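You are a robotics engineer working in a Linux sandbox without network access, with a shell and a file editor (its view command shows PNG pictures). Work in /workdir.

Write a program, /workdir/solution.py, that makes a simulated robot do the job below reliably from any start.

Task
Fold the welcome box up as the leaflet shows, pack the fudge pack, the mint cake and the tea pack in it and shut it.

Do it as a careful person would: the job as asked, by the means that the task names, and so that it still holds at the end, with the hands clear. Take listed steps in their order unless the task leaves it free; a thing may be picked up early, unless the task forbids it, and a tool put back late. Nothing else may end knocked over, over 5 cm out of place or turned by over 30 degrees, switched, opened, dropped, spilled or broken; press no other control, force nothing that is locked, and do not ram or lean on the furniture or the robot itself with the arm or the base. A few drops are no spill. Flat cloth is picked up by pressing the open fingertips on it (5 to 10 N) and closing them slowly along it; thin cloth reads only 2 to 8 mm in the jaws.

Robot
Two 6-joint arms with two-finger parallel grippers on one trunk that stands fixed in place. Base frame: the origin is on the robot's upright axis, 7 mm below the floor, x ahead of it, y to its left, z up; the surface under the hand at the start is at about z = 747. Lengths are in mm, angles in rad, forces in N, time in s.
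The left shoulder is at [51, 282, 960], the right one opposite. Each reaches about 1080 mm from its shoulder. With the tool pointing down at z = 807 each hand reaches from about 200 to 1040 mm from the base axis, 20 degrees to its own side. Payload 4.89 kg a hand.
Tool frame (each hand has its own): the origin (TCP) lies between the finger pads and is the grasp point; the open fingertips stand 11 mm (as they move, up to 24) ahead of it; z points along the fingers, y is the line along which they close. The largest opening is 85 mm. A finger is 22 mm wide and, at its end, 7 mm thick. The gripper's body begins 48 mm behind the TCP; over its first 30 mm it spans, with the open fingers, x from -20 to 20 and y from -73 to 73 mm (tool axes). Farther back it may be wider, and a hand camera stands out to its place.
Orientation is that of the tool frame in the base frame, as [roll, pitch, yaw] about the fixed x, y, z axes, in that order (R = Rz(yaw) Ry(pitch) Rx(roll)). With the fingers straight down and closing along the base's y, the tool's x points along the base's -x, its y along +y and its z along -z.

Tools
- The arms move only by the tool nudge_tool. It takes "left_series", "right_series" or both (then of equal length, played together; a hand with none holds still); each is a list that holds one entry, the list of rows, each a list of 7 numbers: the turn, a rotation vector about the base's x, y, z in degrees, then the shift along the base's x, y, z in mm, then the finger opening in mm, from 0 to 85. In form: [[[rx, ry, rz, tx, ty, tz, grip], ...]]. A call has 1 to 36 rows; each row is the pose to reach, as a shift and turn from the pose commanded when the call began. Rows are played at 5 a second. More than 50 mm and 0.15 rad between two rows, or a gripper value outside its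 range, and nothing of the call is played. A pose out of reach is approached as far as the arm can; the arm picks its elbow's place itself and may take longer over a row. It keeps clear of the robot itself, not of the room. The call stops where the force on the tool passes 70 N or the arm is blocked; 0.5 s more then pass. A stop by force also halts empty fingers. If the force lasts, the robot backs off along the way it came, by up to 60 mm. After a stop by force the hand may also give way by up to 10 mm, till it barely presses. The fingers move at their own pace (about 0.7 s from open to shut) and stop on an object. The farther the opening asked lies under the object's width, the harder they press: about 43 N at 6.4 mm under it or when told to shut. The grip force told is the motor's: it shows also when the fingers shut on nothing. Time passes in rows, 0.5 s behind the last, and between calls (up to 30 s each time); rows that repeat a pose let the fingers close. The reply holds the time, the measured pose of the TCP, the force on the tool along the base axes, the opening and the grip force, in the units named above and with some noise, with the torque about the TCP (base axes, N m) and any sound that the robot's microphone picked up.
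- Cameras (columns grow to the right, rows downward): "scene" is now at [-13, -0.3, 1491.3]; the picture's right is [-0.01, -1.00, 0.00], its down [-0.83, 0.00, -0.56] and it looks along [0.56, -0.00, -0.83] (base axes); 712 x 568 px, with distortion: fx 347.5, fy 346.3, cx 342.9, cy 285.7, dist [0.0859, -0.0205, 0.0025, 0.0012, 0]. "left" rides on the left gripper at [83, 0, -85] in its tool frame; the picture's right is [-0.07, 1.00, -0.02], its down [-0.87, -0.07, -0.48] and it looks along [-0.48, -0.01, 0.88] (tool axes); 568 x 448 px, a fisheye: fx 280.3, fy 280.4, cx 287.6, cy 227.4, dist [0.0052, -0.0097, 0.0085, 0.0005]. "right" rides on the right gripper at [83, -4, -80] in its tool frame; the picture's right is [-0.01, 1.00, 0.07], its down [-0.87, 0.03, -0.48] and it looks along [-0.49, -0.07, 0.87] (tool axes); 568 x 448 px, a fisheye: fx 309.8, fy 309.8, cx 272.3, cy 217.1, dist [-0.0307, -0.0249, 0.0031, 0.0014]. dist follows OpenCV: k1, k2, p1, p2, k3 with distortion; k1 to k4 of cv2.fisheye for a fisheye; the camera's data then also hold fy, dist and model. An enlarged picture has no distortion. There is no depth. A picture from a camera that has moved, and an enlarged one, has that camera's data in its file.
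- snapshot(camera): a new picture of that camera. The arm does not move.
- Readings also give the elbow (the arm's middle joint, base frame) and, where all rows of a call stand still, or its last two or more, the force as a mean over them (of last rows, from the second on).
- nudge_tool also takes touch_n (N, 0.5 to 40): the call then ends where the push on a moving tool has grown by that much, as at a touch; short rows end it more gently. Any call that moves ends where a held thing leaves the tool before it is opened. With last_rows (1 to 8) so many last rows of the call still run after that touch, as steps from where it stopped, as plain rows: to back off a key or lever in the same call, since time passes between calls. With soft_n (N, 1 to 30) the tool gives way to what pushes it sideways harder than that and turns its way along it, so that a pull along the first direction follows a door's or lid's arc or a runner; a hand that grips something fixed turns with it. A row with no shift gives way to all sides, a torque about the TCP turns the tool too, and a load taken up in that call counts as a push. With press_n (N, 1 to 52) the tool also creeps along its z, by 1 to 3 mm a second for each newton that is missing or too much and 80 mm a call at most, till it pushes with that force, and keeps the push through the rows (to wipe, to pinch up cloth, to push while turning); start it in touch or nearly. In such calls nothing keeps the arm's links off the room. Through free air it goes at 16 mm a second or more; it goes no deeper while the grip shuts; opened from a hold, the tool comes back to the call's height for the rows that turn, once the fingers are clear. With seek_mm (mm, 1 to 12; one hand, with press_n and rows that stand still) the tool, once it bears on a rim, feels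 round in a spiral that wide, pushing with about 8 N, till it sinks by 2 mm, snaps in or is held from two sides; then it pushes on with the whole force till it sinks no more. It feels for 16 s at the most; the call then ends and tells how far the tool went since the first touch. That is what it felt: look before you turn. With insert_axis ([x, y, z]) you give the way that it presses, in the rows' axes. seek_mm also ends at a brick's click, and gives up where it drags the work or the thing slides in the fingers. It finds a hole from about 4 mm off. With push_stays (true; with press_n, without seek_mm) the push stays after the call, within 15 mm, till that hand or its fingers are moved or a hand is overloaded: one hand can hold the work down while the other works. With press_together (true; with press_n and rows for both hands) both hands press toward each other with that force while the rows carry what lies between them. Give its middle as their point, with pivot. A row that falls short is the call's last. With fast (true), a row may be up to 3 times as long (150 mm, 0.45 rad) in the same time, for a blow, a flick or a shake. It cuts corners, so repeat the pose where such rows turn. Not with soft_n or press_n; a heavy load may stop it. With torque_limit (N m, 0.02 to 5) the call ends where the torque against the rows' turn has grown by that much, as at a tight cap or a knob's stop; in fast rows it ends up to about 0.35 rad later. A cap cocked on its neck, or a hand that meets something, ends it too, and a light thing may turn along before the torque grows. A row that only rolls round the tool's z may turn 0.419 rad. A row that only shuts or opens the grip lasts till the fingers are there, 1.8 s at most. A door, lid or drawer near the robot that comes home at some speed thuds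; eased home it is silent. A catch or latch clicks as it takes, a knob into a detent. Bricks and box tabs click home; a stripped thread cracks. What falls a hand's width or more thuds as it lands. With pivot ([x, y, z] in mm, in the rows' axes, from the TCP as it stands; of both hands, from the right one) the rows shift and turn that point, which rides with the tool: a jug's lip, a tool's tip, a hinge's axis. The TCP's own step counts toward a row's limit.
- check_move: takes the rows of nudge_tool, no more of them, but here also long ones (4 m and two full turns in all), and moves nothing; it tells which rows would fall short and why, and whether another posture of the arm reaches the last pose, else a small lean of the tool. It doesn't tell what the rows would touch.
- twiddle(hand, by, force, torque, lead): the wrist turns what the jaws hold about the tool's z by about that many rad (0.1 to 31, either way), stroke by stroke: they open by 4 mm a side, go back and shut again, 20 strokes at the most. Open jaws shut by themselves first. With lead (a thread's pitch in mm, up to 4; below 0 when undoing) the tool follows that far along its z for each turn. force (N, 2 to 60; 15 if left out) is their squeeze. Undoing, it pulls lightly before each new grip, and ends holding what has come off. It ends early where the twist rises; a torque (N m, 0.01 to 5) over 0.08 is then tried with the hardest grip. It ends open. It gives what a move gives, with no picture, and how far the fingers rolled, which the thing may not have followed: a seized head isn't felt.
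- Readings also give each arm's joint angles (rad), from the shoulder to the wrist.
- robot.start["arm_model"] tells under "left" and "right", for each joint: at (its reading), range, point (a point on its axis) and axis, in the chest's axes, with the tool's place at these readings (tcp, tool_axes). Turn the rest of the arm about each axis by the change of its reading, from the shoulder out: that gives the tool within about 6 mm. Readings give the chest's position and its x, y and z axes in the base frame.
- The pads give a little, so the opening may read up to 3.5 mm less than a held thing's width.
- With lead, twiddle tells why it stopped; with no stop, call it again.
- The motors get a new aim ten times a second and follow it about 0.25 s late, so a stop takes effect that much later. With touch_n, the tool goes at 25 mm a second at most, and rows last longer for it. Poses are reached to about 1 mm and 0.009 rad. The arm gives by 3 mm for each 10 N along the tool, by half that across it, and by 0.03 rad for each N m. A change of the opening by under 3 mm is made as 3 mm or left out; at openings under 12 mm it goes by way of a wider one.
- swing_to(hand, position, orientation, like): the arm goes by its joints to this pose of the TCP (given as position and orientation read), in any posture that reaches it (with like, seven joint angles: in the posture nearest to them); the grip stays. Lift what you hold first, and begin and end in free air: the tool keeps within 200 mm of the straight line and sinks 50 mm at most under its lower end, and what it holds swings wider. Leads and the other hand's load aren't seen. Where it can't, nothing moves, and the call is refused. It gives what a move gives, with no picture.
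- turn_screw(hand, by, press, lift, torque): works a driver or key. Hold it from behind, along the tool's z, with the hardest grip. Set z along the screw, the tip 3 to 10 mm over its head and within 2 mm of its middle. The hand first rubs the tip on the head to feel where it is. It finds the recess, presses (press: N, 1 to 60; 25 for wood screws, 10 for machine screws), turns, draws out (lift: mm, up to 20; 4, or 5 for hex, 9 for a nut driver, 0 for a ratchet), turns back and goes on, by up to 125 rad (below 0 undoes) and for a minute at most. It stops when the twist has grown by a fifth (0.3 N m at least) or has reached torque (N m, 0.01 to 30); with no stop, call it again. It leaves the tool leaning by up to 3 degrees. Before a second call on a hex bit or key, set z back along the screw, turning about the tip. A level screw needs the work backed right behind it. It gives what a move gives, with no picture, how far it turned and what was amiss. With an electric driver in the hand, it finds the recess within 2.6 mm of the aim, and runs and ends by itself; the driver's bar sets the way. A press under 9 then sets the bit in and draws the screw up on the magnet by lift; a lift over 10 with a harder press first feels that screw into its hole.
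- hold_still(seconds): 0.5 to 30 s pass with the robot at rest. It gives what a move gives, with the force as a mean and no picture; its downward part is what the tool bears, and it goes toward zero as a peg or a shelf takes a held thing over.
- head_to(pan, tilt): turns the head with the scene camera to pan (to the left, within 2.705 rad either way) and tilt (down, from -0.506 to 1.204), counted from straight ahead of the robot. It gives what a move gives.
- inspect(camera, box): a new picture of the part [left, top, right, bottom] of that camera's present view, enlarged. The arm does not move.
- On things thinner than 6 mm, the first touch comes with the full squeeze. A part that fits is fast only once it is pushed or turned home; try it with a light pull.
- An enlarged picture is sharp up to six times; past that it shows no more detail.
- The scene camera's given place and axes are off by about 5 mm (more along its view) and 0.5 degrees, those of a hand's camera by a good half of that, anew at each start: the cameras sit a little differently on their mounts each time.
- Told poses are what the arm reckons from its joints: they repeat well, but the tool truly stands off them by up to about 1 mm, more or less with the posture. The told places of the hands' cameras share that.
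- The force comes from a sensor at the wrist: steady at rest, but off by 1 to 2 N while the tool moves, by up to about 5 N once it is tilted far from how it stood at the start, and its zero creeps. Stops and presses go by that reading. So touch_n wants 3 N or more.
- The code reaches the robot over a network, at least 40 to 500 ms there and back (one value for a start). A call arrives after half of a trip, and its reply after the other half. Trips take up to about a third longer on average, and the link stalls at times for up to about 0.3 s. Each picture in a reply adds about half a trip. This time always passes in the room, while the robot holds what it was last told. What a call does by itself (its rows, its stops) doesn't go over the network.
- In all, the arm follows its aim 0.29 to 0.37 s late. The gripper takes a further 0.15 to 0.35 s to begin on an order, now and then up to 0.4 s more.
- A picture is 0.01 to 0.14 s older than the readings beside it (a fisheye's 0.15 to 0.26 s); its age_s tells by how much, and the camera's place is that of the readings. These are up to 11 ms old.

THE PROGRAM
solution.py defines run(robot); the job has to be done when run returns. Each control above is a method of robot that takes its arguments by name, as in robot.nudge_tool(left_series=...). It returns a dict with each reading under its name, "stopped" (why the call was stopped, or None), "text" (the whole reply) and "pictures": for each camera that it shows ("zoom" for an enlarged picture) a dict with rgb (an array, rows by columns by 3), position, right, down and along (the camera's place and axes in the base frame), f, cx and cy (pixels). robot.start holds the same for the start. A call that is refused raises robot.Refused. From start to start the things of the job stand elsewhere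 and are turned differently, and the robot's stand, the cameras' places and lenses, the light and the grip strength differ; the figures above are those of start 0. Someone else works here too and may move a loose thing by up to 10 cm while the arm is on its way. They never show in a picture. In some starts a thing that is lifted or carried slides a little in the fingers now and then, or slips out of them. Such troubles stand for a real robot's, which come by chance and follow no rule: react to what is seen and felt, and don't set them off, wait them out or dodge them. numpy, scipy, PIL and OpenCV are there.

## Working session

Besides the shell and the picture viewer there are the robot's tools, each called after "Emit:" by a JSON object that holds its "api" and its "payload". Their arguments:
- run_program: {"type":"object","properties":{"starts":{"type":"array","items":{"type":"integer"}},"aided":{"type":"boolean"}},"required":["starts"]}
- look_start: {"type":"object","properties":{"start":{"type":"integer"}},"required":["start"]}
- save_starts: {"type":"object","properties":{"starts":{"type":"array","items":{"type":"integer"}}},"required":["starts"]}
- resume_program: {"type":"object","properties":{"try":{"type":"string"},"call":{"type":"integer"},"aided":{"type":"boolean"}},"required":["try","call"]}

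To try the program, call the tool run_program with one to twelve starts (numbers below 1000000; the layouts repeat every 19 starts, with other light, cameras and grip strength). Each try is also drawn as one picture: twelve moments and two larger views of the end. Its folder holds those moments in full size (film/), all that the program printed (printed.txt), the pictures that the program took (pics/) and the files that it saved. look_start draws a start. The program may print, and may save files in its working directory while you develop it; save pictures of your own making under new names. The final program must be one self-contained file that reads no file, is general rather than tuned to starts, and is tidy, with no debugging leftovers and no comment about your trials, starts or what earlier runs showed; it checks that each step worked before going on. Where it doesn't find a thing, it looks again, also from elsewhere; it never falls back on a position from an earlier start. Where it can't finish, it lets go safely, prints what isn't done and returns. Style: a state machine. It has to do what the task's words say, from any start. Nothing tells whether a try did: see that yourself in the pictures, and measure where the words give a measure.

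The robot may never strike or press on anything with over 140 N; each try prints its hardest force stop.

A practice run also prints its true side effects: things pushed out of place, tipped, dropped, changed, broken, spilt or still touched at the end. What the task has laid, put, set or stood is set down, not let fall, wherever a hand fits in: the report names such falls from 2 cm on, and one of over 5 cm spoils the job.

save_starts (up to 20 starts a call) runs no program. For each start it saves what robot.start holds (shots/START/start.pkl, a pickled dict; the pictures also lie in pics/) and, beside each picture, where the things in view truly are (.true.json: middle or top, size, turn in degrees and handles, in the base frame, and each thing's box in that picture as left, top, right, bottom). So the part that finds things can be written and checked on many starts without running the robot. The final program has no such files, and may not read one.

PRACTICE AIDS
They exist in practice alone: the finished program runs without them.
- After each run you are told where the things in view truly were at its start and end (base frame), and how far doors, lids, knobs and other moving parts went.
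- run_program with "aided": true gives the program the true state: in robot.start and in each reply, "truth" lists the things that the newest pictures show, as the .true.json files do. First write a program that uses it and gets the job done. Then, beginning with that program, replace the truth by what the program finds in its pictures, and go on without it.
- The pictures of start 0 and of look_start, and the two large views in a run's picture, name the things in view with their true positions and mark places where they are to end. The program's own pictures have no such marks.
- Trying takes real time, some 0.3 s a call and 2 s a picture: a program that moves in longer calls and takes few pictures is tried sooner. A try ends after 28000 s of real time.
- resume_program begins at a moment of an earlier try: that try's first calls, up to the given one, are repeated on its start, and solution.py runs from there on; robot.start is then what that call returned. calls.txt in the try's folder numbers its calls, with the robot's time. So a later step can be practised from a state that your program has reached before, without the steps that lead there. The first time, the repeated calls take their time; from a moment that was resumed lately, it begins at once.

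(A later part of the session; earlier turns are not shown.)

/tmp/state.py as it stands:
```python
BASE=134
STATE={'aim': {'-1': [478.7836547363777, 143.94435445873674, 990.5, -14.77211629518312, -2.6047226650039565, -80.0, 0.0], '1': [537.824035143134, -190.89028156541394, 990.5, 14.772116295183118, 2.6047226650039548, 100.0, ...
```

```bash
cd /workdir && ls && cat src/10_motion.py
```

```text
__pycache__
dev
pics
runs
shots
solution.py
src
start0
import re

import cv2
import numpy as np
from scipy import ndimage, optimize
from scipy.spatial.transform import Rotation

# The box's own frame has u to the right, v from the front wall to the lid and
# w up from the table, with its origin under the middle of the floor.
LEFT, RIGHT = -1, 1
HAND = {LEFT: "left", RIGHT: "right"}
TOOL_DOWN = np.diag([-1.0, 1.0, -1.0])
PAD_HALF_WIDTH, PAD_THICK, FINGER_THICK = 11.0, 7.0, 15.0
MM_PER_N = 0.36

CARD = 3.0
MID = CARD / 2
HALF_U, HALF_V, WALL = 103.0, 64.0, 63.0
EAR_U, WING_U = 100.0, 92.0
SIDE_LENGTH, LID, FLAP = 130.5, 124.5, 57.0
RIM = MID + WALL


class StepFailed(Exception):
    """A step did not come out as it should."""


def vec(*values):
    return np.array(values, float)


def cos(degrees):
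    return np.cos(np.radians(degrees))


def sin(degrees):
    return np.sin(np.radians(degrees))


def turn(rotvec_degrees):
    return Rotation.from_rotvec(rotvec_degrees, degrees=True).as_matrix()


def steps(first, last, step):
    """Evenly spaced values from first to last, at most step apart."""
    return np.linspace(first, last, int(np.ceil(abs(last - first) / step)) + 1)


def tip_reach(gap):
    """How far the fingertips stand ahead of the TCP at this opening."""
    return np.sqrt(57.5 ** 2 - (gap / 2 - 5.5) ** 2) - 33.0


def tool_axes(pose):
    return turn([pose[3], pose[4], 0]) @ turn([0, 0, pose[5]]) @ TOOL_DOWN


def tcp_of(pose):
    return pose[:3] - tool_axes(pose)[:, 2] * tip_reach(pose[6])


def pose_of(tips, axes, gap):
    tilt = Rotation.align_vectors([axes[:, 2]], [[0, 0, -1]])[0]
    spun = tilt.as_matrix().T @ axes @ TOOL_DOWN
    return vec(*tips, *tilt.as_rotvec(degrees=True)[:2], np.degrees(np.arctan2(spun[1, 0], spun[0, 0])), gap)


class Frame:
    """A level frame on the table; with heading 0 its v axis is the base's x."""

    def __init__(self, x, y, z, heading):
        self.origin = vec(x, y, z)
        self.heading = heading
        self.axes = turn([0, 0, heading - 90])

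    def to_base(self, points):
        return np.asarray(points, float) @ self.axes.T + self.origin

    def from_base(self, points):
        return (np.asarray(points, float) - self.origin) @ self.axes

    def pose(self, u, v, w, lean=0.0, pitch=0.0, spin=0.0, gap=0.0):
        """A hand pose: the wrist leans to +u by lean and to -v by pitch.

        With no spin the jaws close along u and the camera is on the -v side.
        """
        tilt = self.axes @ vec(pitch, lean, 0)
        return vec(*self.to_base([u, v, w]), tilt[0], tilt[1], self.heading + spin, gap)

    def swung(self, pose, pivot, rotvec):
        """The pose turned about a pivot; the pivot and the turn are in this frame."""
        rotation, centre = turn(self.axes @ np.asarray(rotvec, float)), self.to_base(pivot)
        return pose_of(centre + rotation @ (pose[:3] - centre), rotation @ tool_axes(pose), pose[6])


class Arms:
    """Moves the hands through poses [fingertips x y z, tilt x y, spin, gap]."""

    def __init__(self, robot):
        self.robot = robot
        self.reply = robot.start
        self.carrying = False
        self.aim = {side: self.measured(side) for side in HAND}

    def read(self, side, what):
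        return np.array(self.reply[f"{HAND[side]}_{what}"], float)

    def measured(self, side):
        axes = Rotation.from_euler("xyz", self.read(side, "orientation")).as_matrix()
        gap = float(np.clip(self.read(side, "finger_gap"), 0, 85))
        return pose_of(self.read(side, "position") + axes[:, 2] * tip_reach(gap), axes, gap)

    def move(self, side, *poses, **options):
        return self.move_both({side: list(poses)}, **options)

    def move_both(self, paths, speed=220.0, **options):
        """Plays the paths together. Returns True if a touch ended them."""
        rows, restarts = self._rows(paths, speed), 0
        while rows:
            batch = rows[:36]
            series = {f"{HAND[side]}_series": [[self._row(side, row[side]) for row in batch]] for side in paths}
            self.reply = self.robot.nudge_tool(**series, **options)
            stopped = self.reply["stopped"]
            if not stopped:
                self.aim.update(batch[-1])
                rows = rows[36:]
                continue
            touched = "touch_n" in options and "as was asked" in stopped
            unloaded = "left the tool" in stopped and not self.carrying and restarts < 6
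            row = re.search(r"in row (\d+)", self.reply["text"])
            self._take_stop(batch, touched, keep_holding=touched or unloaded)
            if touched:
                return True
            if not unloaded:
                raise StepFailed(stopped)
            rows, restarts = rows[int(row.group(1)) - 1 if row else len(batch):], restarts + 1
        return False

    def _take_stop(self, batch, touched, keep_holding):
        """A stop relaxes both arms; one that was leaning on the work leans again."""
        before = dict(self.aim)
        for side in HAND:
            line = [before[side]] + [row[side] for row in batch if side in row]
            on_line = touched and len(line) > 1
            self.aim[side] = self._nearest(side, line) if on_line else vec(*self.measured(side)[:6], line[-1][6])
        for side in set(HAND) - set(batch[0]):
            if keep_holding and np.linalg.norm((before[side] - self.aim[side])[:3]) > 3:
                self.move(side, before[side], speed=40)

    def shift(self, side, offset, **options):
        return self.move(side, self.shifted(side, offset), **options)

    def shifted(self, side, offset):
        return self.aim[side] + vec(*offset, 0, 0, 0, 0)

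    def grip(self, side, gap):
        pose = vec(*self.aim[side][:6], gap)
        self.move(side, *[pose] * 6)
        return float(self.read(side, "finger_gap"))

    def wait(self, seconds):
        self.reply = self.robot.hold_still(seconds=seconds)

    def _rows(self, paths, speed):
        rows, here = [], {side: self.aim[side] for side in paths}
        for index in range(max(map(len, paths.values()))):
            there = {side: path[min(index, len(path) - 1)] for side, path in paths.items()}
            count = 1
            for side in paths:
                change = there[side] - here[side]
                angle = np.hypot(np.hypot(*change[3:5]), change[5]) + 0.4 * min(np.hypot(*change[3:5]), abs(change[5]))
                count = max(count, int(np.ceil(max(np.linalg.norm(change[:3]) * 5 / speed, angle / 8.4))))
            for k in range(1, count + 1):
                rows.append({side: here[side] + (there[side] - here[side]) * k / count for side in paths})
            here = there
        return rows

    def _row(self, side, pose):
        start = self.aim[side]
        rotation = Rotation.from_matrix(tool_axes(pose) @ tool_axes(start).T).as_rotvec(degrees=True)
        return [float(x) for x in (*rotation, *(tcp_of(pose) - tcp_of(start)), np.clip(pose[6], 0, 85))]

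    def _nearest(self, side, line):
        """The pose on the commanded line at which the hand has stopped."""
        tips, options = self.measured(side)[:3], []
        for a, b in zip(line, line[1:]):
            way = (b - a)[:3]
            options.append(a + (b - a) * np.clip((tips - a[:3]) @ way / (way @ way + 1e-9), 0, 1))
        return min(options, key=lambda pose: np.linalg.norm(pose[:3] - tips))
```

```bash
cd /workdir && cat src/50_job.py
```

```text
WING_SLANT, WING_CHORD, SIDE_CHORD = 20.3, 172.0, 123.5


class Job:
    def __init__(self, robot):
        self.robot = robot
        self.arms = Arms(robot)
        self.box = None

    def place(self, side):
        return self.box.from_base(self.arms.measured(side)[:3])

    def force(self, side):
        return self.arms.read(side, "force") @ self.box.axes

    def over(self, side, pose, height):
        """A path that rises, crosses at this height and sinks to the pose."""
        level = self.box.origin[2] + height
        up, across = self.arms.aim[side].copy(), pose.copy()
        up[2], across[2] = max(up[2], level), max(pose[2], level)
        return [up, across, pose]

    def travel(self, goals, height):
        self.arms.move_both({side: self.over(side, pose, height) for side, pose in goals.items()})

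    def bear_down(self, side, newtons):
        """Lowers a hovering hand onto what is under it and leans on that."""
        if not self.arms.shift(side, (0, 0, -25), touch_n=4):
            raise StepFailed("nothing to hold down under the hand")
        self.arms.shift(side, (0, 0, -newtons * MM_PER_N), speed=40)

    def land(self, side):
        """Sets hovering fingertips on the table; returns their height."""
        depth = self.box.from_base(self.arms.aim[side][:3])[2] + 3
        if self.arms.shift(side, (0, 0, -depth), touch_n=4):
            return self.place(side)[2] - 1.0
        return 0.3

    def on_floor(self, side, height=16.0):
        return self.box.pose(side * 30, -5, height, lean=side * 15, spin=side * 90)

    def on_side_wall(self, side):
        return self.box.pose(side * 140, -5, 20, lean=side * 35, spin=side * 90)

    def pry_front_wall(self):
        arms, pose = self.arms, self.box.pose
        self.travel({LEFT: pose(0, 45, 20, lean=-40, spin=-90), RIGHT: pose(0, -143, 10, gap=30)}, 60)
        ground = self.land(RIGHT)
        self.bear_down(LEFT, 36)

        def edge(angle, bite):
            return pose(0, -HALF_V - PAD_HALF_WIDTH - (WALL - bite) * cos(angle) - MID * sin(angle),
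                        ground + (WALL - bite) * sin(angle) + MID * (1 - cos(angle)), gap=30)

        hold = arms.aim[LEFT]
        brace = arms.shifted(LEFT, self.box.axes @ vec(0, -7, 0))
        arms.move_both({RIGHT: [edge(0, 0), edge(0, 8), edge(0, 8)], LEFT: [hold, brace]}, speed=25)
        arms.move(RIGHT, *[edge(a, np.interp(a, [20, 50], [8.5, 4])) for a in steps(2.5, 50, 2.5)])
        arms.move_both({RIGHT: [edge(50, 0), edge(45, -10), pose(0, -143, 40)], LEFT: [hold]}, speed=60)

    def stand_front_wall(self):
        arms, pose = self.arms, self.box.pose
        path = [pose(24, -142, 4)]
        for angle in steps(20, 155, 8):
            reach = WALL if angle < 90 else 48
            height = max(4, WALL * sin(angle) - 15) if angle < 90 else MID + 48 * sin(angle) - MID * cos(angle)
            path.append(pose(24, -HALF_V - PAD_HALF_WIDTH - reach * cos(angle) - MID * sin(angle), height))
        arms.move(RIGHT, *path)
        arms.wait(9)
        arms.move(RIGHT, *path[-2:5:-2], pose(24, -125, 50))

    def pry_lid(self, side=RIGHT):
        arms, pose = self.arms, self.box.pose
        slant, radius = WING_SLANT, 112.0
        normal = vec(side * sin(slant), cos(slant), 0)

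        def edge(angle, bite, ground):
            spot = vec(side * 111, HALF_V + WALL + radius * cos(angle) + MID * sin(angle), ground + radius * sin(angle))
            inward = vec(normal[0], normal[1] * cos(angle), normal[1] * sin(angle))
            return pose(*(spot + normal * PAD_HALF_WIDTH - inward * bite), spin=-side * slant)

        arms.move_both({-side: self.over(-side, pose(side * 30, 25, 20, lean=-side * 30, spin=-side * 90), 20),
                        side: self.over(side, pose(side * 190, -100, 85), 85)})
        arms.move(side, pose(side * 190, 200, 60), edge(0, -6, 40), edge(0, -6, 10))
        ground = self.land(side)
        self.bear_down(-side, 28)
        arms.move(side, edge(0, -6, ground), edge(0, 4, ground), speed=25)
        arms.move(side, *[edge(a, 4, ground) for a in steps(1, 36, 2)])
        arms.wait(2)
        arms.move(side, edge(24, 3, ground), edge(14, 0, ground), edge(12, -8, ground), speed=80)

    def wing_edge(self, side, angle, overlap, clear=0.0):
        """The finger behind the far edge of a wing while the lid stands at this angle."""
        v = HALF_V + WING_CHORD * cos(angle) + MID * sin(angle) + PAD_HALF_WIDTH * cos(WING_SLANT) + clear
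        return self.box.pose(side * 115, v, WING_CHORD * sin(angle) - overlap, spin=-side * WING_SLANT * max(cos(angle), 0),
                             lean=side * np.interp(angle, [15, 50], [0, 20]))

    def lift_back_wall(self, side=RIGHT):
        arms = self.arms
        arms.move(side, self.wing_edge(side, 7, 19, 9), self.wing_edge(side, 7, 19), speed=40)
        arms.move(side, *[self.wing_edge(side, a, np.interp(a, [20, 75], [19, 12])) for a in steps(8, 75, 2.5)])
        arms.wait(2)
        arms.move(side, *[self.wing_edge(side, a, 15) for a in (62, 50, 38)], self.wing_edge(side, 24, 22))

    def stand_back_wall(self, side=RIGHT):
        arms, pose = self.arms, self.box.pose
        self.travel({-side: self.on_side_wall(-side)}, 25)
        self.bear_down(-side, 28)

        def on_wall(angle, reach=48.0, u=10.0, pitch=-22.0, spin=90.0):
            return pose(side * u, HALF_V + PAD_HALF_WIDTH + reach * cos(angle) + MID * sin(angle),
                        MID + reach * sin(angle) - MID * cos(angle) + 1, pitch=pitch, spin=side * spin)

        def before_flap(angle, clear=0.0):
            return pose(-side * 40, 12 + (LID + FLAP) * cos(angle) - PAD_HALF_WIDTH - clear,
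                        36 + (LID + FLAP) * sin(angle) - np.interp(angle, [115, 160], [16, 26]), lean=-side * 10, spin=-side * 90)

        arms.move(side, *[self.wing_edge(side, a, np.interp(a, [40, 90], [22, 16])) for a in steps(26, 112, 6)],
                  on_wall(118, 150, 90, -10, 20), on_wall(122, 110, 50, -12, 45), on_wall(126, 50, 10, -15, 90),
                  *[on_wall(a) for a in steps(134, 162, 8)])
        arms.wait(2)
        round_wing = [pose(-side * 205, -5, 45, lean=-side * 25, spin=-side * 90), pose(-side * 205, -195, 80, lean=-side * 10, spin=-side * 90)]
        arms.move(-side, *round_wing, before_flap(162, 20), *[before_flap(a) for a in steps(162, 122, 3.5)])
        arms.wait(2)
        arms.move(-side, before_flap(126, 30), before_flap(130, 90), *round_wing[::-1], self.on_side_wall(-side))
        arms.shift(-side, (0, 0, -20), speed=40)
        arms.move(side, *[on_wall(a, pitch=np.interp(a, [100, 140], [-36, -22])) for a in steps(145, 70, 8)], on_wall(0, 80, pitch=-36) + vec(0, 0, 50, 0, 0, 0, 0))

    def fold_ears(self, side):
        arms, pose = self.arms, self.box.pose
        for end in (-1, 1):
            def finger(u, v, w=22.0):
                return pose(side * u, end * v, w, lean=side * 55, pitch=max(0, 8 * end))

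            def sweep(angle):
                return finger(EAR_U + 42 * cos(angle) + MID * sin(angle) + 5,
                              HALF_V + 1 - 42 * sin(angle) + MID * cos(angle) + PAD_HALF_WIDTH * np.clip(2 * cos(angle), -1, 1))

            arms.move(side, finger(185, 0, 30), finger(182, 112), finger(143, 112), *[sweep(a) for a in steps(-12, 168, 12)])
            arms.wait(1.5)
            arms.move(side, *[sweep(a) for a in steps(140, 80, 20)], finger(185, 10, 30))

    def square_walls(self, side=RIGHT):
        arms, pose = self.arms, self.box.pose
        upright = HALF_V + MID + PAD_HALF_WIDTH - 2

        def behind(v, u=30.0):
            return pose(side * u, v, 45, pitch=-36, spin=side * 90)

        arms.move(side, pose(side * 225, 20, 60), pose(side * 130, -110, 80), pose(side * 70, -110, 45))
        arms.move(side, pose(side * 70, -upright, 45), pose(side * 70, -upright, 45), speed=50)
        arms.move(side, pose(side * 70, -110, 45), pose(side * 130, -110, 80), pose(side * 225, 20, 60, spin=side * 90), behind(130, 225), behind(130))
        arms.move(side, behind(upright - 2), behind(upright - 2), speed=50)
        arms.move(side, behind(130), behind(130, 225), pose(side * 240, 20, 60, spin=side * 90))

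    def pry_side_wall(self, side):
        arms, pose = self.arms, self.box.pose
        radius = 64.5

        def edge(angle, bite, ground):
            u = HALF_U + SIDE_LENGTH - radius + PAD_HALF_WIDTH + (radius - bite) * cos(angle) + MID * sin(angle)
            return pose(side * u, 0, ground + (radius - bite) * sin(angle) + MID * (1 - cos(angle)), spin=side * 90)

        self.travel({side: edge(0, -6, 10)}, 40)
        ground = self.land(side)
        arms.move(side, edge(0, -6, ground), edge(0, 5.5, ground), speed=25)
        arms.move(side, *[edge(a, np.interp(a, [35, 60], [5.5, 4]), ground) for a in steps(2, 60, 3)])
        arms.wait(1.5)
        arms.move(side, edge(45, 2, ground), edge(30, -1, ground), edge(20, -10, ground), speed=80)

    def lift_side_wall(self, side):
        arms, pose = self.arms, self.box.pose

        def edge(angle, clear=0.0):
            u = HALF_U + SIDE_CHORD * cos(angle) + MID + PAD_HALF_WIDTH + clear
            return pose(side * u, 0, max(2, SIDE_CHORD * sin(angle) - np.interp(angle, [25, 70], [24, 14])), spin=side * 90)

        arms.move(side, edge(0, 8), edge(12, 2), speed=50)
        arms.move(side, *[edge(a) for a in steps(15, 92, 3)])
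        arms.move(side, edge(75), edge(55), edge(40), edge(30, 10))

    def crease_rim(self, side):
        def corner(u, w, lean=0.0):
            return self.box.pose(side * (u + PAD_HALF_WIDTH * cos(lean)), 0, w - PAD_HALF_WIDTH * sin(lean),
                                 lean=side * lean, spin=side * 90)

        def behind_wall(angle):
            return corner(HALF_U + 57 * cos(angle) + MID * sin(angle), MID + 57 * sin(angle), np.interp(angle, [55, 90], [32, 0]))

        arms = self.arms
        arms.move(side, corner(225, 30, 32), corner(190, 30, 32), *[behind_wall(a) for a in steps(30, 89, 5)])
        arms.move(side, corner(105.5, 76), corner(97, 76), corner(90, 74), corner(86, 69), corner(85, 65), corner(87, 57), speed=15)
        arms.wait(4)
        arms.move(side, corner(100, 78), corner(120, 70), corner(160, 55), corner(205, 70))

    def astride(self, side, u, w, lean, gap):
        """Jaws across a side wall, with the outer fingertip at u, w."""
        return self.box.pose(side * (u - gap / 2 * cos(lean)), 0, w + gap / 2 * sin(lean), lean=side * lean, gap=gap)

    def roll_side_wall(self, side):
        arms, grip_height = self.arms, 30.0

        def behind_wall(angle):
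            return self.astride(side, HALF_U + grip_height * cos(angle) + MID * sin(angle), grip_height * sin(angle), 48, 85)

        def pinching(angle):
            reach = np.interp(angle, [200, 245], [50, 56])
            across = HALF_U + MID - (96 + reach * cos(angle) + MID * sin(angle))
            height = RIM + np.interp(angle, [180, 230, 255, 270], [3, 0, 0, 2]) + reach * sin(angle) - MID * cos(angle)
            rise = max(height - grip_height, 0)
            return self.astride(side, HALF_U + MID, height - rise, np.degrees(np.arctan2(rise, across)), np.hypot(across, rise))

        arms.move(side, self.astride(side, 235, 70, 20, 40), self.astride(side, 190, 55, 48, 85), *[behind_wall(a) for a in steps(30, 90, 6)])
        arms.move(side, *[pinching(a) for a in (165, 172, 180)], speed=30)
        arms.move(side, *[pinching(a) for a in steps(185, 245, 5)])
        arms.move(side, *[pinching(a) for a in steps(248, 260, 3)])
        arms.move(side, *[pinching(a) for a in steps(263, 270, 3)], *[self.astride(side, 103, 10.5, 0, 6)] * 2)
        arms.move(side, *[self.astride(side, 115, w, 0, 30) for w in (12, 12, 85)])

    def seat_rim(self, side):
        above = self.box.pose(side * 99, 0, 80)
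        self.arms.move(side, above, above)
        self.bear_down(side, 22)
        self.arms.wait(3)
        height = self.place(side)[2]
        self.arms.move(side, above)
        return height

    def on_flap(self, side, fold, gap=0.0, rise=0.0):
        start = self.box.pose(side * 10, HALF_V + 3, RIM + LID + 20 + rise, spin=side * 90, gap=gap)
        return self.box.swung(start, (0, HALF_V + 3, RIM + LID), (fold, 0, 0))

    def on_wing(self, side, fold, lid, gap=0.0, back=0.0):
        start = self.box.pose(side * (WING_U + 45 + back * sin(13)), HALF_V, RIM + 83 + back * cos(13), lean=side * 13, spin=side * 90, gap=gap)
        folded = self.box.swung(start, (side * WING_U, HALF_V, 0), (0, 0, -side * fold))
        return self.box.swung(folded, (0, HALF_V, RIM), (lid, 0, 0))

    def crease_flap(self, side=RIGHT):
        arms = self.arms
        self.travel({-side: self.box.pose(-side * 104, -10, 82, lean=-side * 25, spin=-side * 90)}, 100)
        self.bear_down(-side, 25)
        self.travel({side: self.on_flap(side, 0, 36)}, 275)
        arms.move(side, *[self.on_flap(side, 0)] * 6)
        arms.move(side, *[self.on_flap(side, a) for a in steps(6, 84, 6)])
        arms.wait(7)
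        arms.move(side, *[self.on_flap(side, a) for a in steps(78, 48, 6)])
        arms.move(side, *[self.on_flap(side, 48, 24)] * 4, self.on_flap(side, 48, 24, 55))
        arms.move_both({side: [self.box.pose(side * 170, -20, 260, lean=side * 15, spin=side * 90)],
                        -side: [self.box.pose(-side * 170, -20, 260, lean=-side * 15, spin=-side * 90)]})

    def fold_wings(self):
        arms = self.arms

        def both(states):
            arms.move_both({side: [self.on_wing(side, *state) for state in states] for side in HAND})

        both([(0, 0, 36, 110), (0, 0, 36)])
        both([(0, 0)] * 6)
        both([(a, 0) for a in steps(6, 96, 6)])
        arms.wait(1)
        both([(96, a) for a in steps(4, 52, 4)])
        arms.wait(3)
        let_go = [(92, 52, 16)] * 4 + [(92, 52, 16, 40)]
        arms.move(LEFT, *[self.on_wing(LEFT, *state) for state in let_go], self.box.pose(-170, -70, 120, pitch=45),
                  self.box.pose(-160, 80, 125, pitch=-30, spin=-90, gap=70), self.on_lid(LEFT, 52, 35), self.on_lid(LEFT, 52, 8), self.on_lid(LEFT, 52))
        arms.move(RIGHT, *[self.on_wing(RIGHT, *state) for state in let_go], self.box.pose(165, -80, 110, pitch=50))

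    def on_lid(self, side, angle, clear=0.0):
        """Jaws astride the lid's hinge: one finger on the lid, one behind the back wall."""
        rear = vec(HALF_V + MID + 0.5, 42)
        front = vec(HALF_V - 55 * sin(angle) + MID * cos(angle), RIM + 55 * cos(angle) + MID * sin(angle))
        pitch = np.degrees(np.arctan2(front[1] - rear[1], rear[0] - front[0]))
        middle = (front + rear) / 2 + clear * vec(sin(pitch), cos(pitch))
        return self.box.pose(side * 15, *middle, pitch=-pitch, spin=side * 90, gap=np.linalg.norm(front - rear))

    def before_flap(self, side, lid, fold, reach=42.0):
        droop = fold + lid - 90
        v = HALF_V - LID * sin(lid) - reach * cos(droop) - MID * sin(droop)
        w = RIM + LID * cos(lid) - reach * sin(droop) + MID * cos(droop)
        return self.box.pose(-side * 15, v - PAD_HALF_WIDTH * cos(15), w - PAD_HALF_WIDTH * sin(15), pitch=15)

    def tuck_flap(self, side=RIGHT):
        arms, pose = self.arms, self.box.pose
        arms.move(-side, *[self.on_lid(-side, a) for a in (55, 57)])
        arms.move(side, pose(side * 150, -95, 175, pitch=20))
        arms.move(side, self.before_flap(side, 57, 10) + vec(0, 0, 20, 0, 0, 0, 0), *[self.before_flap(side, 57, a) for a in steps(20, 70, 6)])
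        arms.move(side, *[self.before_flap(side, 57, a) for a in steps(75, 110, 6)])
        angles = steps(59, 69, 2)
        arms.move_both({side: [self.before_flap(side, a, 110, np.interp(a, [57, 69], [42, 32])) for a in angles],
                        -side: [self.on_lid(-side, a) for a in angles]})
        arms.move(side, pose(-side * 15, -100, 85, pitch=15), pose(side * 160, -110, 120))
        arms.move(-side, *[self.on_lid(-side, a) for a in steps(71, 90, 2)])
        arms.wait(8)
        arms.move(-side, self.on_lid(-side, 90, 80))
```

```bash
cd /workdir && cat dev/hooks.py; echo -----; cat dev/main.py; echo -----; cat dev/main_walls.py; echo -----; cat dev/build.sh dev/last.sh; ls src dev; ls -d */ | head -80
```

```text
# ---------------- dev hooks
np.set_printoptions(precision=1,suppress=True,linewidth=200)
SH={'welcome box ':'','left ':'L','right ':'R',' wall':'','front':'F','back':'B',' ear':'e','lid wing':'wing','tuck ':''}
class Spy:
    def __init__(s,robot):
        s._r=robot; s.start=robot.start; s.Refused=robot.Refused; s.n=BASE; s.job=None; s.T={}; s.shown={}; s.take(robot.start)
    states={}
    def keep(s):
        j=s.job
        s.states[s.n]=dict(aim={k:v.tolist() for k,v in j.arms.aim.items()},box=None if j.box is None else [*map(float,j.box.origin),float(j.box.heading)])
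    def take(s,r):
        out=[]
        for o in r.get('truth') or []:
            n=o['name']; s.T[n]=o
            if 'now' in o:
                n=n.replace('wall top','top')
                for a,b in SH.items(): n=n.replace(a,b)
                if abs(o['now']-s.shown.get(n,0))>.7: s.shown[n]=o['now']; out.append(f"{n}={o['now']:.0f}")
            elif n=='welcome box':
                t='@%d,%d,%d,%d,t%d'%(*o['centre'],o['yaw']+90,o['tilt'])
                if t!=s.shown.get(n): s.shown[n]=t; out.append(t)
        return ' '.join(sorted(out))
    def __getattr__(s,name):
        f=getattr(s._r,name)
        def call(**kw):
            import sys
            s.keep(); r=f(**kw); s.n+=1; fr=sys._getframe(1)
            while fr.f_back and not isinstance(fr.f_locals.get('self'),Job): fr=fr.f_back
            t=''; b=s.job.box
            if name in('nudge_tool','hold_still') and b is not None:
                old=s.job.arms.reply; s.job.arms.reply=r
                for side,h in HAND.items():
                    if h+'_series' in kw:
                        t+=' %s(%.0f,%.0f,%.1f) F(%.0f,%.0f,%.0f)'%(h[0],*b.from_base(s.job.arms.measured(side)[:3]),*(np.array(r[h+'_force'])@b.axes))+(' g%.1f/%.0f'%(r[h+'_finger_gap'],r[h+'_grip_force']) if r[h+'_finger_gap']>.5 and r[h+'_grip_force']>2 else '')
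                s.job.arms.reply=old
            extra=[l for l in r['text'].split('\n') if not re.match(r'(clock|left_|right_|chest|head|(left|right) joints|[\d.]+ times)',l) and 'as was asked' not in l and l]
            print(f"{s.n} {r.get('clock',0):.0f}s {fr.f_code.co_name}{'' if name=='nudge_tool' else ' '+name[:4]}{t}",s.take(r),*extra)
            return r
        return call
def true_box(job):
    b=job.robot.T['welcome box']; job.box=Frame(*b['centre'][:2],b['centre'][2]-1.5 if job.box is None else job.box.origin[2],b['yaw']+90)
def zoom(job,half=80,at=(0,30,50)):
    if not hasattr(job,'sc'): job.sc=job.robot.start['pictures'].get('scene') or job.robot.snapshot(camera='scene')['pictures']['scene']
    c=job.sc; q=job.box.to_base(at)-c['position']; z=q@c['along']; x=q@c['right']/z*c['f']+c['cx']; y=q@c['down']/z*c['f']+c['cy']; half*=c['f']/330
    job.robot.inspect(camera='scene',box=[int(x-half),int(y-half*.8),int(x+half),int(y+half*.8)])
def run(robot):
    try:
        spy=Spy(robot); job=Job(spy); spy.job=job
        if STATE:
            job.arms.aim={int(k):np.array(v) for k,v in STATE['aim'].items()}
            if STATE['box']: job.box=Frame(*STATE['box'])
        main(job)
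    except Exception:
        import traceback; print(traceback.format_exc())
    import json; spy.keep(); json.dump(spy.states,open('states.json','w'))
    print(' '*3000)
-----
def main(j):
    A=j.arms; true_box(j); b=j.box
    j.fold_wings(); true_box(j); zoom(j); j.tuck_flap(); A.wait(10); zoom(j)
-----
def main(j):
    A=j.arms; true_box(j); P=j.box.pose
    j.pry_front_wall(); j.stand_front_wall(); true_box(j); j.pry_lid(); j.lift_back_wall(); j.stand_back_wall(); true_box(j)
    P=j.box.pose
    A.move(RIGHT,P(230,155,60,pitch=-20,spin=90),P(230,0,90,spin=90))
    j.travel({RIGHT:j.on_floor(RIGHT)},90); j.bear_down(RIGHT,22); true_box(j)
    j.fold_ears(LEFT)
    j.travel({RIGHT:P(185,0,40,lean=30,spin=45)},40); j.travel({LEFT:j.on_floor(LEFT)},90); j.bear_down(LEFT,22); true_box(j)
    j.fold_ears(RIGHT); j.square_walls(); true_box(j); zoom(j)
    j.pry_side_wall(RIGHT); j.lift_side_wall(RIGHT); true_box(j); j.stand_side_wall(RIGHT); zoom(j)
-----
cd /workdir
python3 - "$@" <<'P' > /tmp/state.py
import sys,json,glob
if len(sys.argv)>2:
    d=glob.glob(f'runs/{sys.argv[1]}*')[0]
    print('BASE=%s\nSTATE=%r'%(sys.argv[2],json.load(open(d+'/states.json'))[sys.argv[2]]))
else: print('BASE=0\nSTATE=None')
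P
cat src/*.py dev/hooks.py /tmp/state.py dev/main.py > solution.py; python3 -m py_compile solution.py; date
d=$(ls -d /workdir/runs/* | sort -V | tail -1); echo $d; sed 's/ *$//' $d/printed.txt; ls $d/pics | grep png | tr '\n' ' '
dev:
build.sh
e1.py
hooks.py
last.sh
lib0.py
main.py
main_walls.py
rect0.py

src:
10_motion.py
50_job.py
__pycache__/
dev/
pics/
runs/
shots/
src/
start0/
```

View /workdir/start0/pics/000_scene.png

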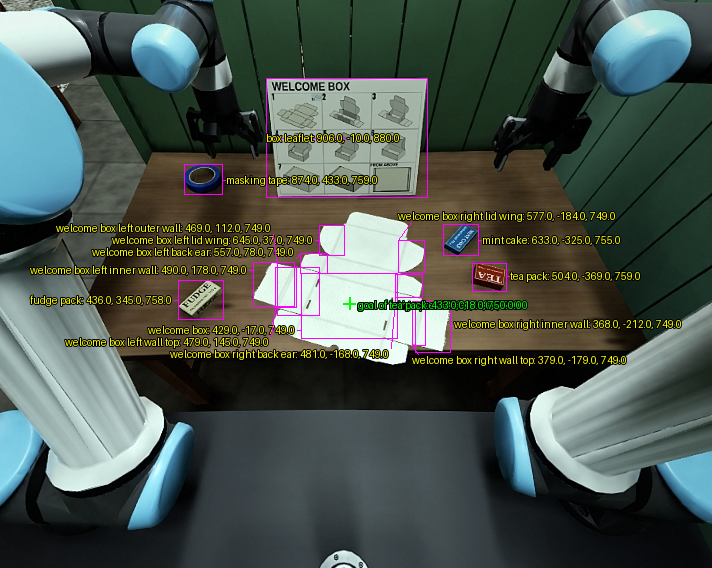

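```bash
cd /workdir && ls runs | tail -5; ls runs/049*/ runs/049*/pics; ls shots/4 shots/4/pics; python3 -c "
import json
for o in json.load(open('shots/4/pics/000_scene.true.json')): print(o)
"; cat runs/036*/printed.txt | sed 's/ *$//'
```

```text
045_start4
046_start4
047_start4
048_start4
049_start4
runs/049_start4/:
calls.txt
film
film.png
pics
printed.txt
solution.py
states.json

runs/049_start4/pics:
183_scene.json
183_scene.png
184_zoom.json
184_zoom.png
196_zoom.json
196_zoom.png
shots/4:
pics
start.pkl

shots/4/pics:
000_left.json
000_left.png
000_left.true.json
000_right.json
000_right.png
000_right.true.json
000_scene.json
000_scene.png
000_scene.true.json
time_s
things
1 4s travel l(-0,45,20.4) F(-1,1,2) r(-1,-143,10.1) F(-0,0,0)
2 6s land r(-1,-143,-0.1) F(-0,-1,1)
3 7s bear_down l(-0,45,9.7) F(-1,0,3)
4 8s bear_down l(-0,45,9.2) F(-4,-6,33)
5 10s pry_front_wall l(-1,44,9.2) F(-1,14,28) r(0,-137,0.1) F(0,-18,8) @525,-20,732,10,t0
6 14s pry_front_wall r(-0,-119,45.1) F(1,-12,6) F=46
7 16s pry_front_wall l(-0,44,9.3) F(-4,-6,31) r(0,-143,40.2) F(-1,-0,0) F=19
8 21s stand_front_wall r(24,-35,29.0) F(1,-11,16) @526,-20,732,10,t0 F=145 LFe=-20 RFe=-20
9 30s stand_front_wall hold F=148 LFe=-31 RFe=-31
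10 33s stand_front_wall r(24,-126,49.8) F(-0,1,0) F=88 LFe=-14 RFe=-14
11 35s pry_lid l(30,25,20.4) F(-1,1,2) r(190,-101,85.3) F(-0,1,-0)
12 38s pry_lid r(116,255,10.0) F(-0,1,1)
13 39s land r(117,255,-0.2) F(0,-0,1)
14 41s bear_down l(30,25,8.3) F(-1,1,3)
15 42s bear_down l(30,25,7.7) F(-3,-4,25)
16 44s pry_lid r(115,249,0.1) F(2,12,0)
17 48s pry_lid r(116,229,65.6) F(5,11,4) B=2 Rwing=7 lid=30
18 51s pry_lid hold
19 52s pry_lid r(118,254,24.1) F(-2,-1,-0) B=0 Rwing=1 lid=12
20 54s lift_back_wall r(115,246,3.0) F(-1,4,1)
21 61s lift_back_wall r(115,120,154.1) F(1,2,-1) B=53 Rwing=5 lid=32
22 63s lift_back_wall hold
23 65s lift_back_wall r(115,231,48.5) F(2,-0,-0) B=20 Rwing=1 lid=13
24 67s travel l(-140,-5,20.1) F(-1,1,2)
25 69s bear_down l(-140,-5,8.9) F(-1,1,4)
26 70s bear_down l(-140,-5,8.4) F(-2,-4,31)
27 78s stand_back_wall r(10,34,28.3) F(1,5,20) B=140 LBe=-6 RBe=-6 lid=16
28 81s stand_back_wall hold B=145 LBe=-19 RBe=-19 lid=15
29 86s stand_back_wall l(-40,-96,172.0) F(-1,-2,0) F=87 LBe=-23 RBe=-23 flap=-4 lid=-23
30 89s stand_back_wall hold
31 93s stand_back_wall l(-140,-5,19.9) F(-1,1,2) B=148 LBe=-27 RBe=-27 lid=-2
32 94s stand_back_wall l(-140,-5,8.4) F(-1,-4,25)
33 98s stand_back_wall r(10,155,51.6) F(0,-2,-3) B=86 LBe=-12 RBe=-12
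34 101s _run_module_as_main r(230,1,89.5) F(-0,-0,0)
35 104s travel r(29,-4,16.0) F(0,0,0)
36 105s bear_down r(29,-4,5.5) F(1,1,0)
37 106s bear_down r(29,-4,5.0) F(1,-5,19)
38 113s fold_ears l(-64,-44,21.3) F(-2,2,4) F=81 LFe=163
39 116s fold_ears hold
40 118s fold_ears l(-184,-9,29.1) F(-1,1,2) LFe=91
41 123s fold_ears l(-64,45,21.6) F(-1,-0,3) B=77 LBe=162
42 125s fold_ears hold
43 127s fold_ears l(-185,11,29.2) F(-1,1,3) LBe=90
44 131s travel r(185,0,40.3) F(-1,0,-1)
45 136s travel l(-30,-4,15.0) F(-1,1,1)
46 138s bear_down l(-30,-5,5.3) F(-1,0,2)
47 139s bear_down l(-30,-5,4.8) F(-3,-3,19)
48 145s fold_ears r(64,-44,22.3) F(-0,1,-2) F=78 RFe=162
49 147s fold_ears hold
50 149s fold_ears r(185,-10,29.8) F(-1,-0,-3) RFe=90
51 154s fold_ears r(64,43,21.9) F(0,-1,-2) RBe=159
52 156s fold_ears hold
53 158s fold_ears r(185,10,30.3) F(-1,0,-2) RBe=88
54 162s square_walls r(71,-110,44.7) F(0,-0,1)
55 164s square_walls r(70,-74,44.9) F(-1,-1,0) @527,-20,732,10,t0 F=92
56 170s square_walls r(30,130,44.8) F(1,-2,-2) F=88 flap=-1
57 172s square_walls r(30,73,45.1) F(-0,-1,-2) B=88
58 175s square_walls r(241,20,60.2) F(-1,1,0) B=87
59 0s _run_module_as_main insp
60 177s travel r(251,-0,9.8) F(-1,0,0)
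61 178s land r(251,0,-0.1) F(-0,0,1)
62 180s pry_side_wall l(-30,-6,4.6) F(-4,-6,30)
63 181s pry_side_wall r(245,0,0.1) F(15,-1,3)
64 186s pry_side_wall r(214,0,54.6) F(6,-1,7) Rinner=51 Rtop=10
65 188s pry_side_wall hold Rinner=52 Rtop=9
66 190s pry_side_wall r(251,-0,24.3) F(-1,0,0) Rinner=26 Rtop=1
67 192s lift_side_wall r(239,1,1.8) F(0,-0,-0)
68 198s lift_side_wall r(112,-0,109.6) F(1,1,1) Rinner=49 Router=65 Rtop=11
69 200s lift_side_wall r(233,-0,39.1) F(-1,1,1) Rinner=26 Router=29 Rtop=1
70 204s stand_side_wall r(118,0,58.6) F(1,1,0) RBe=89 Router=88
71 0s _run_module_as_main insp
```

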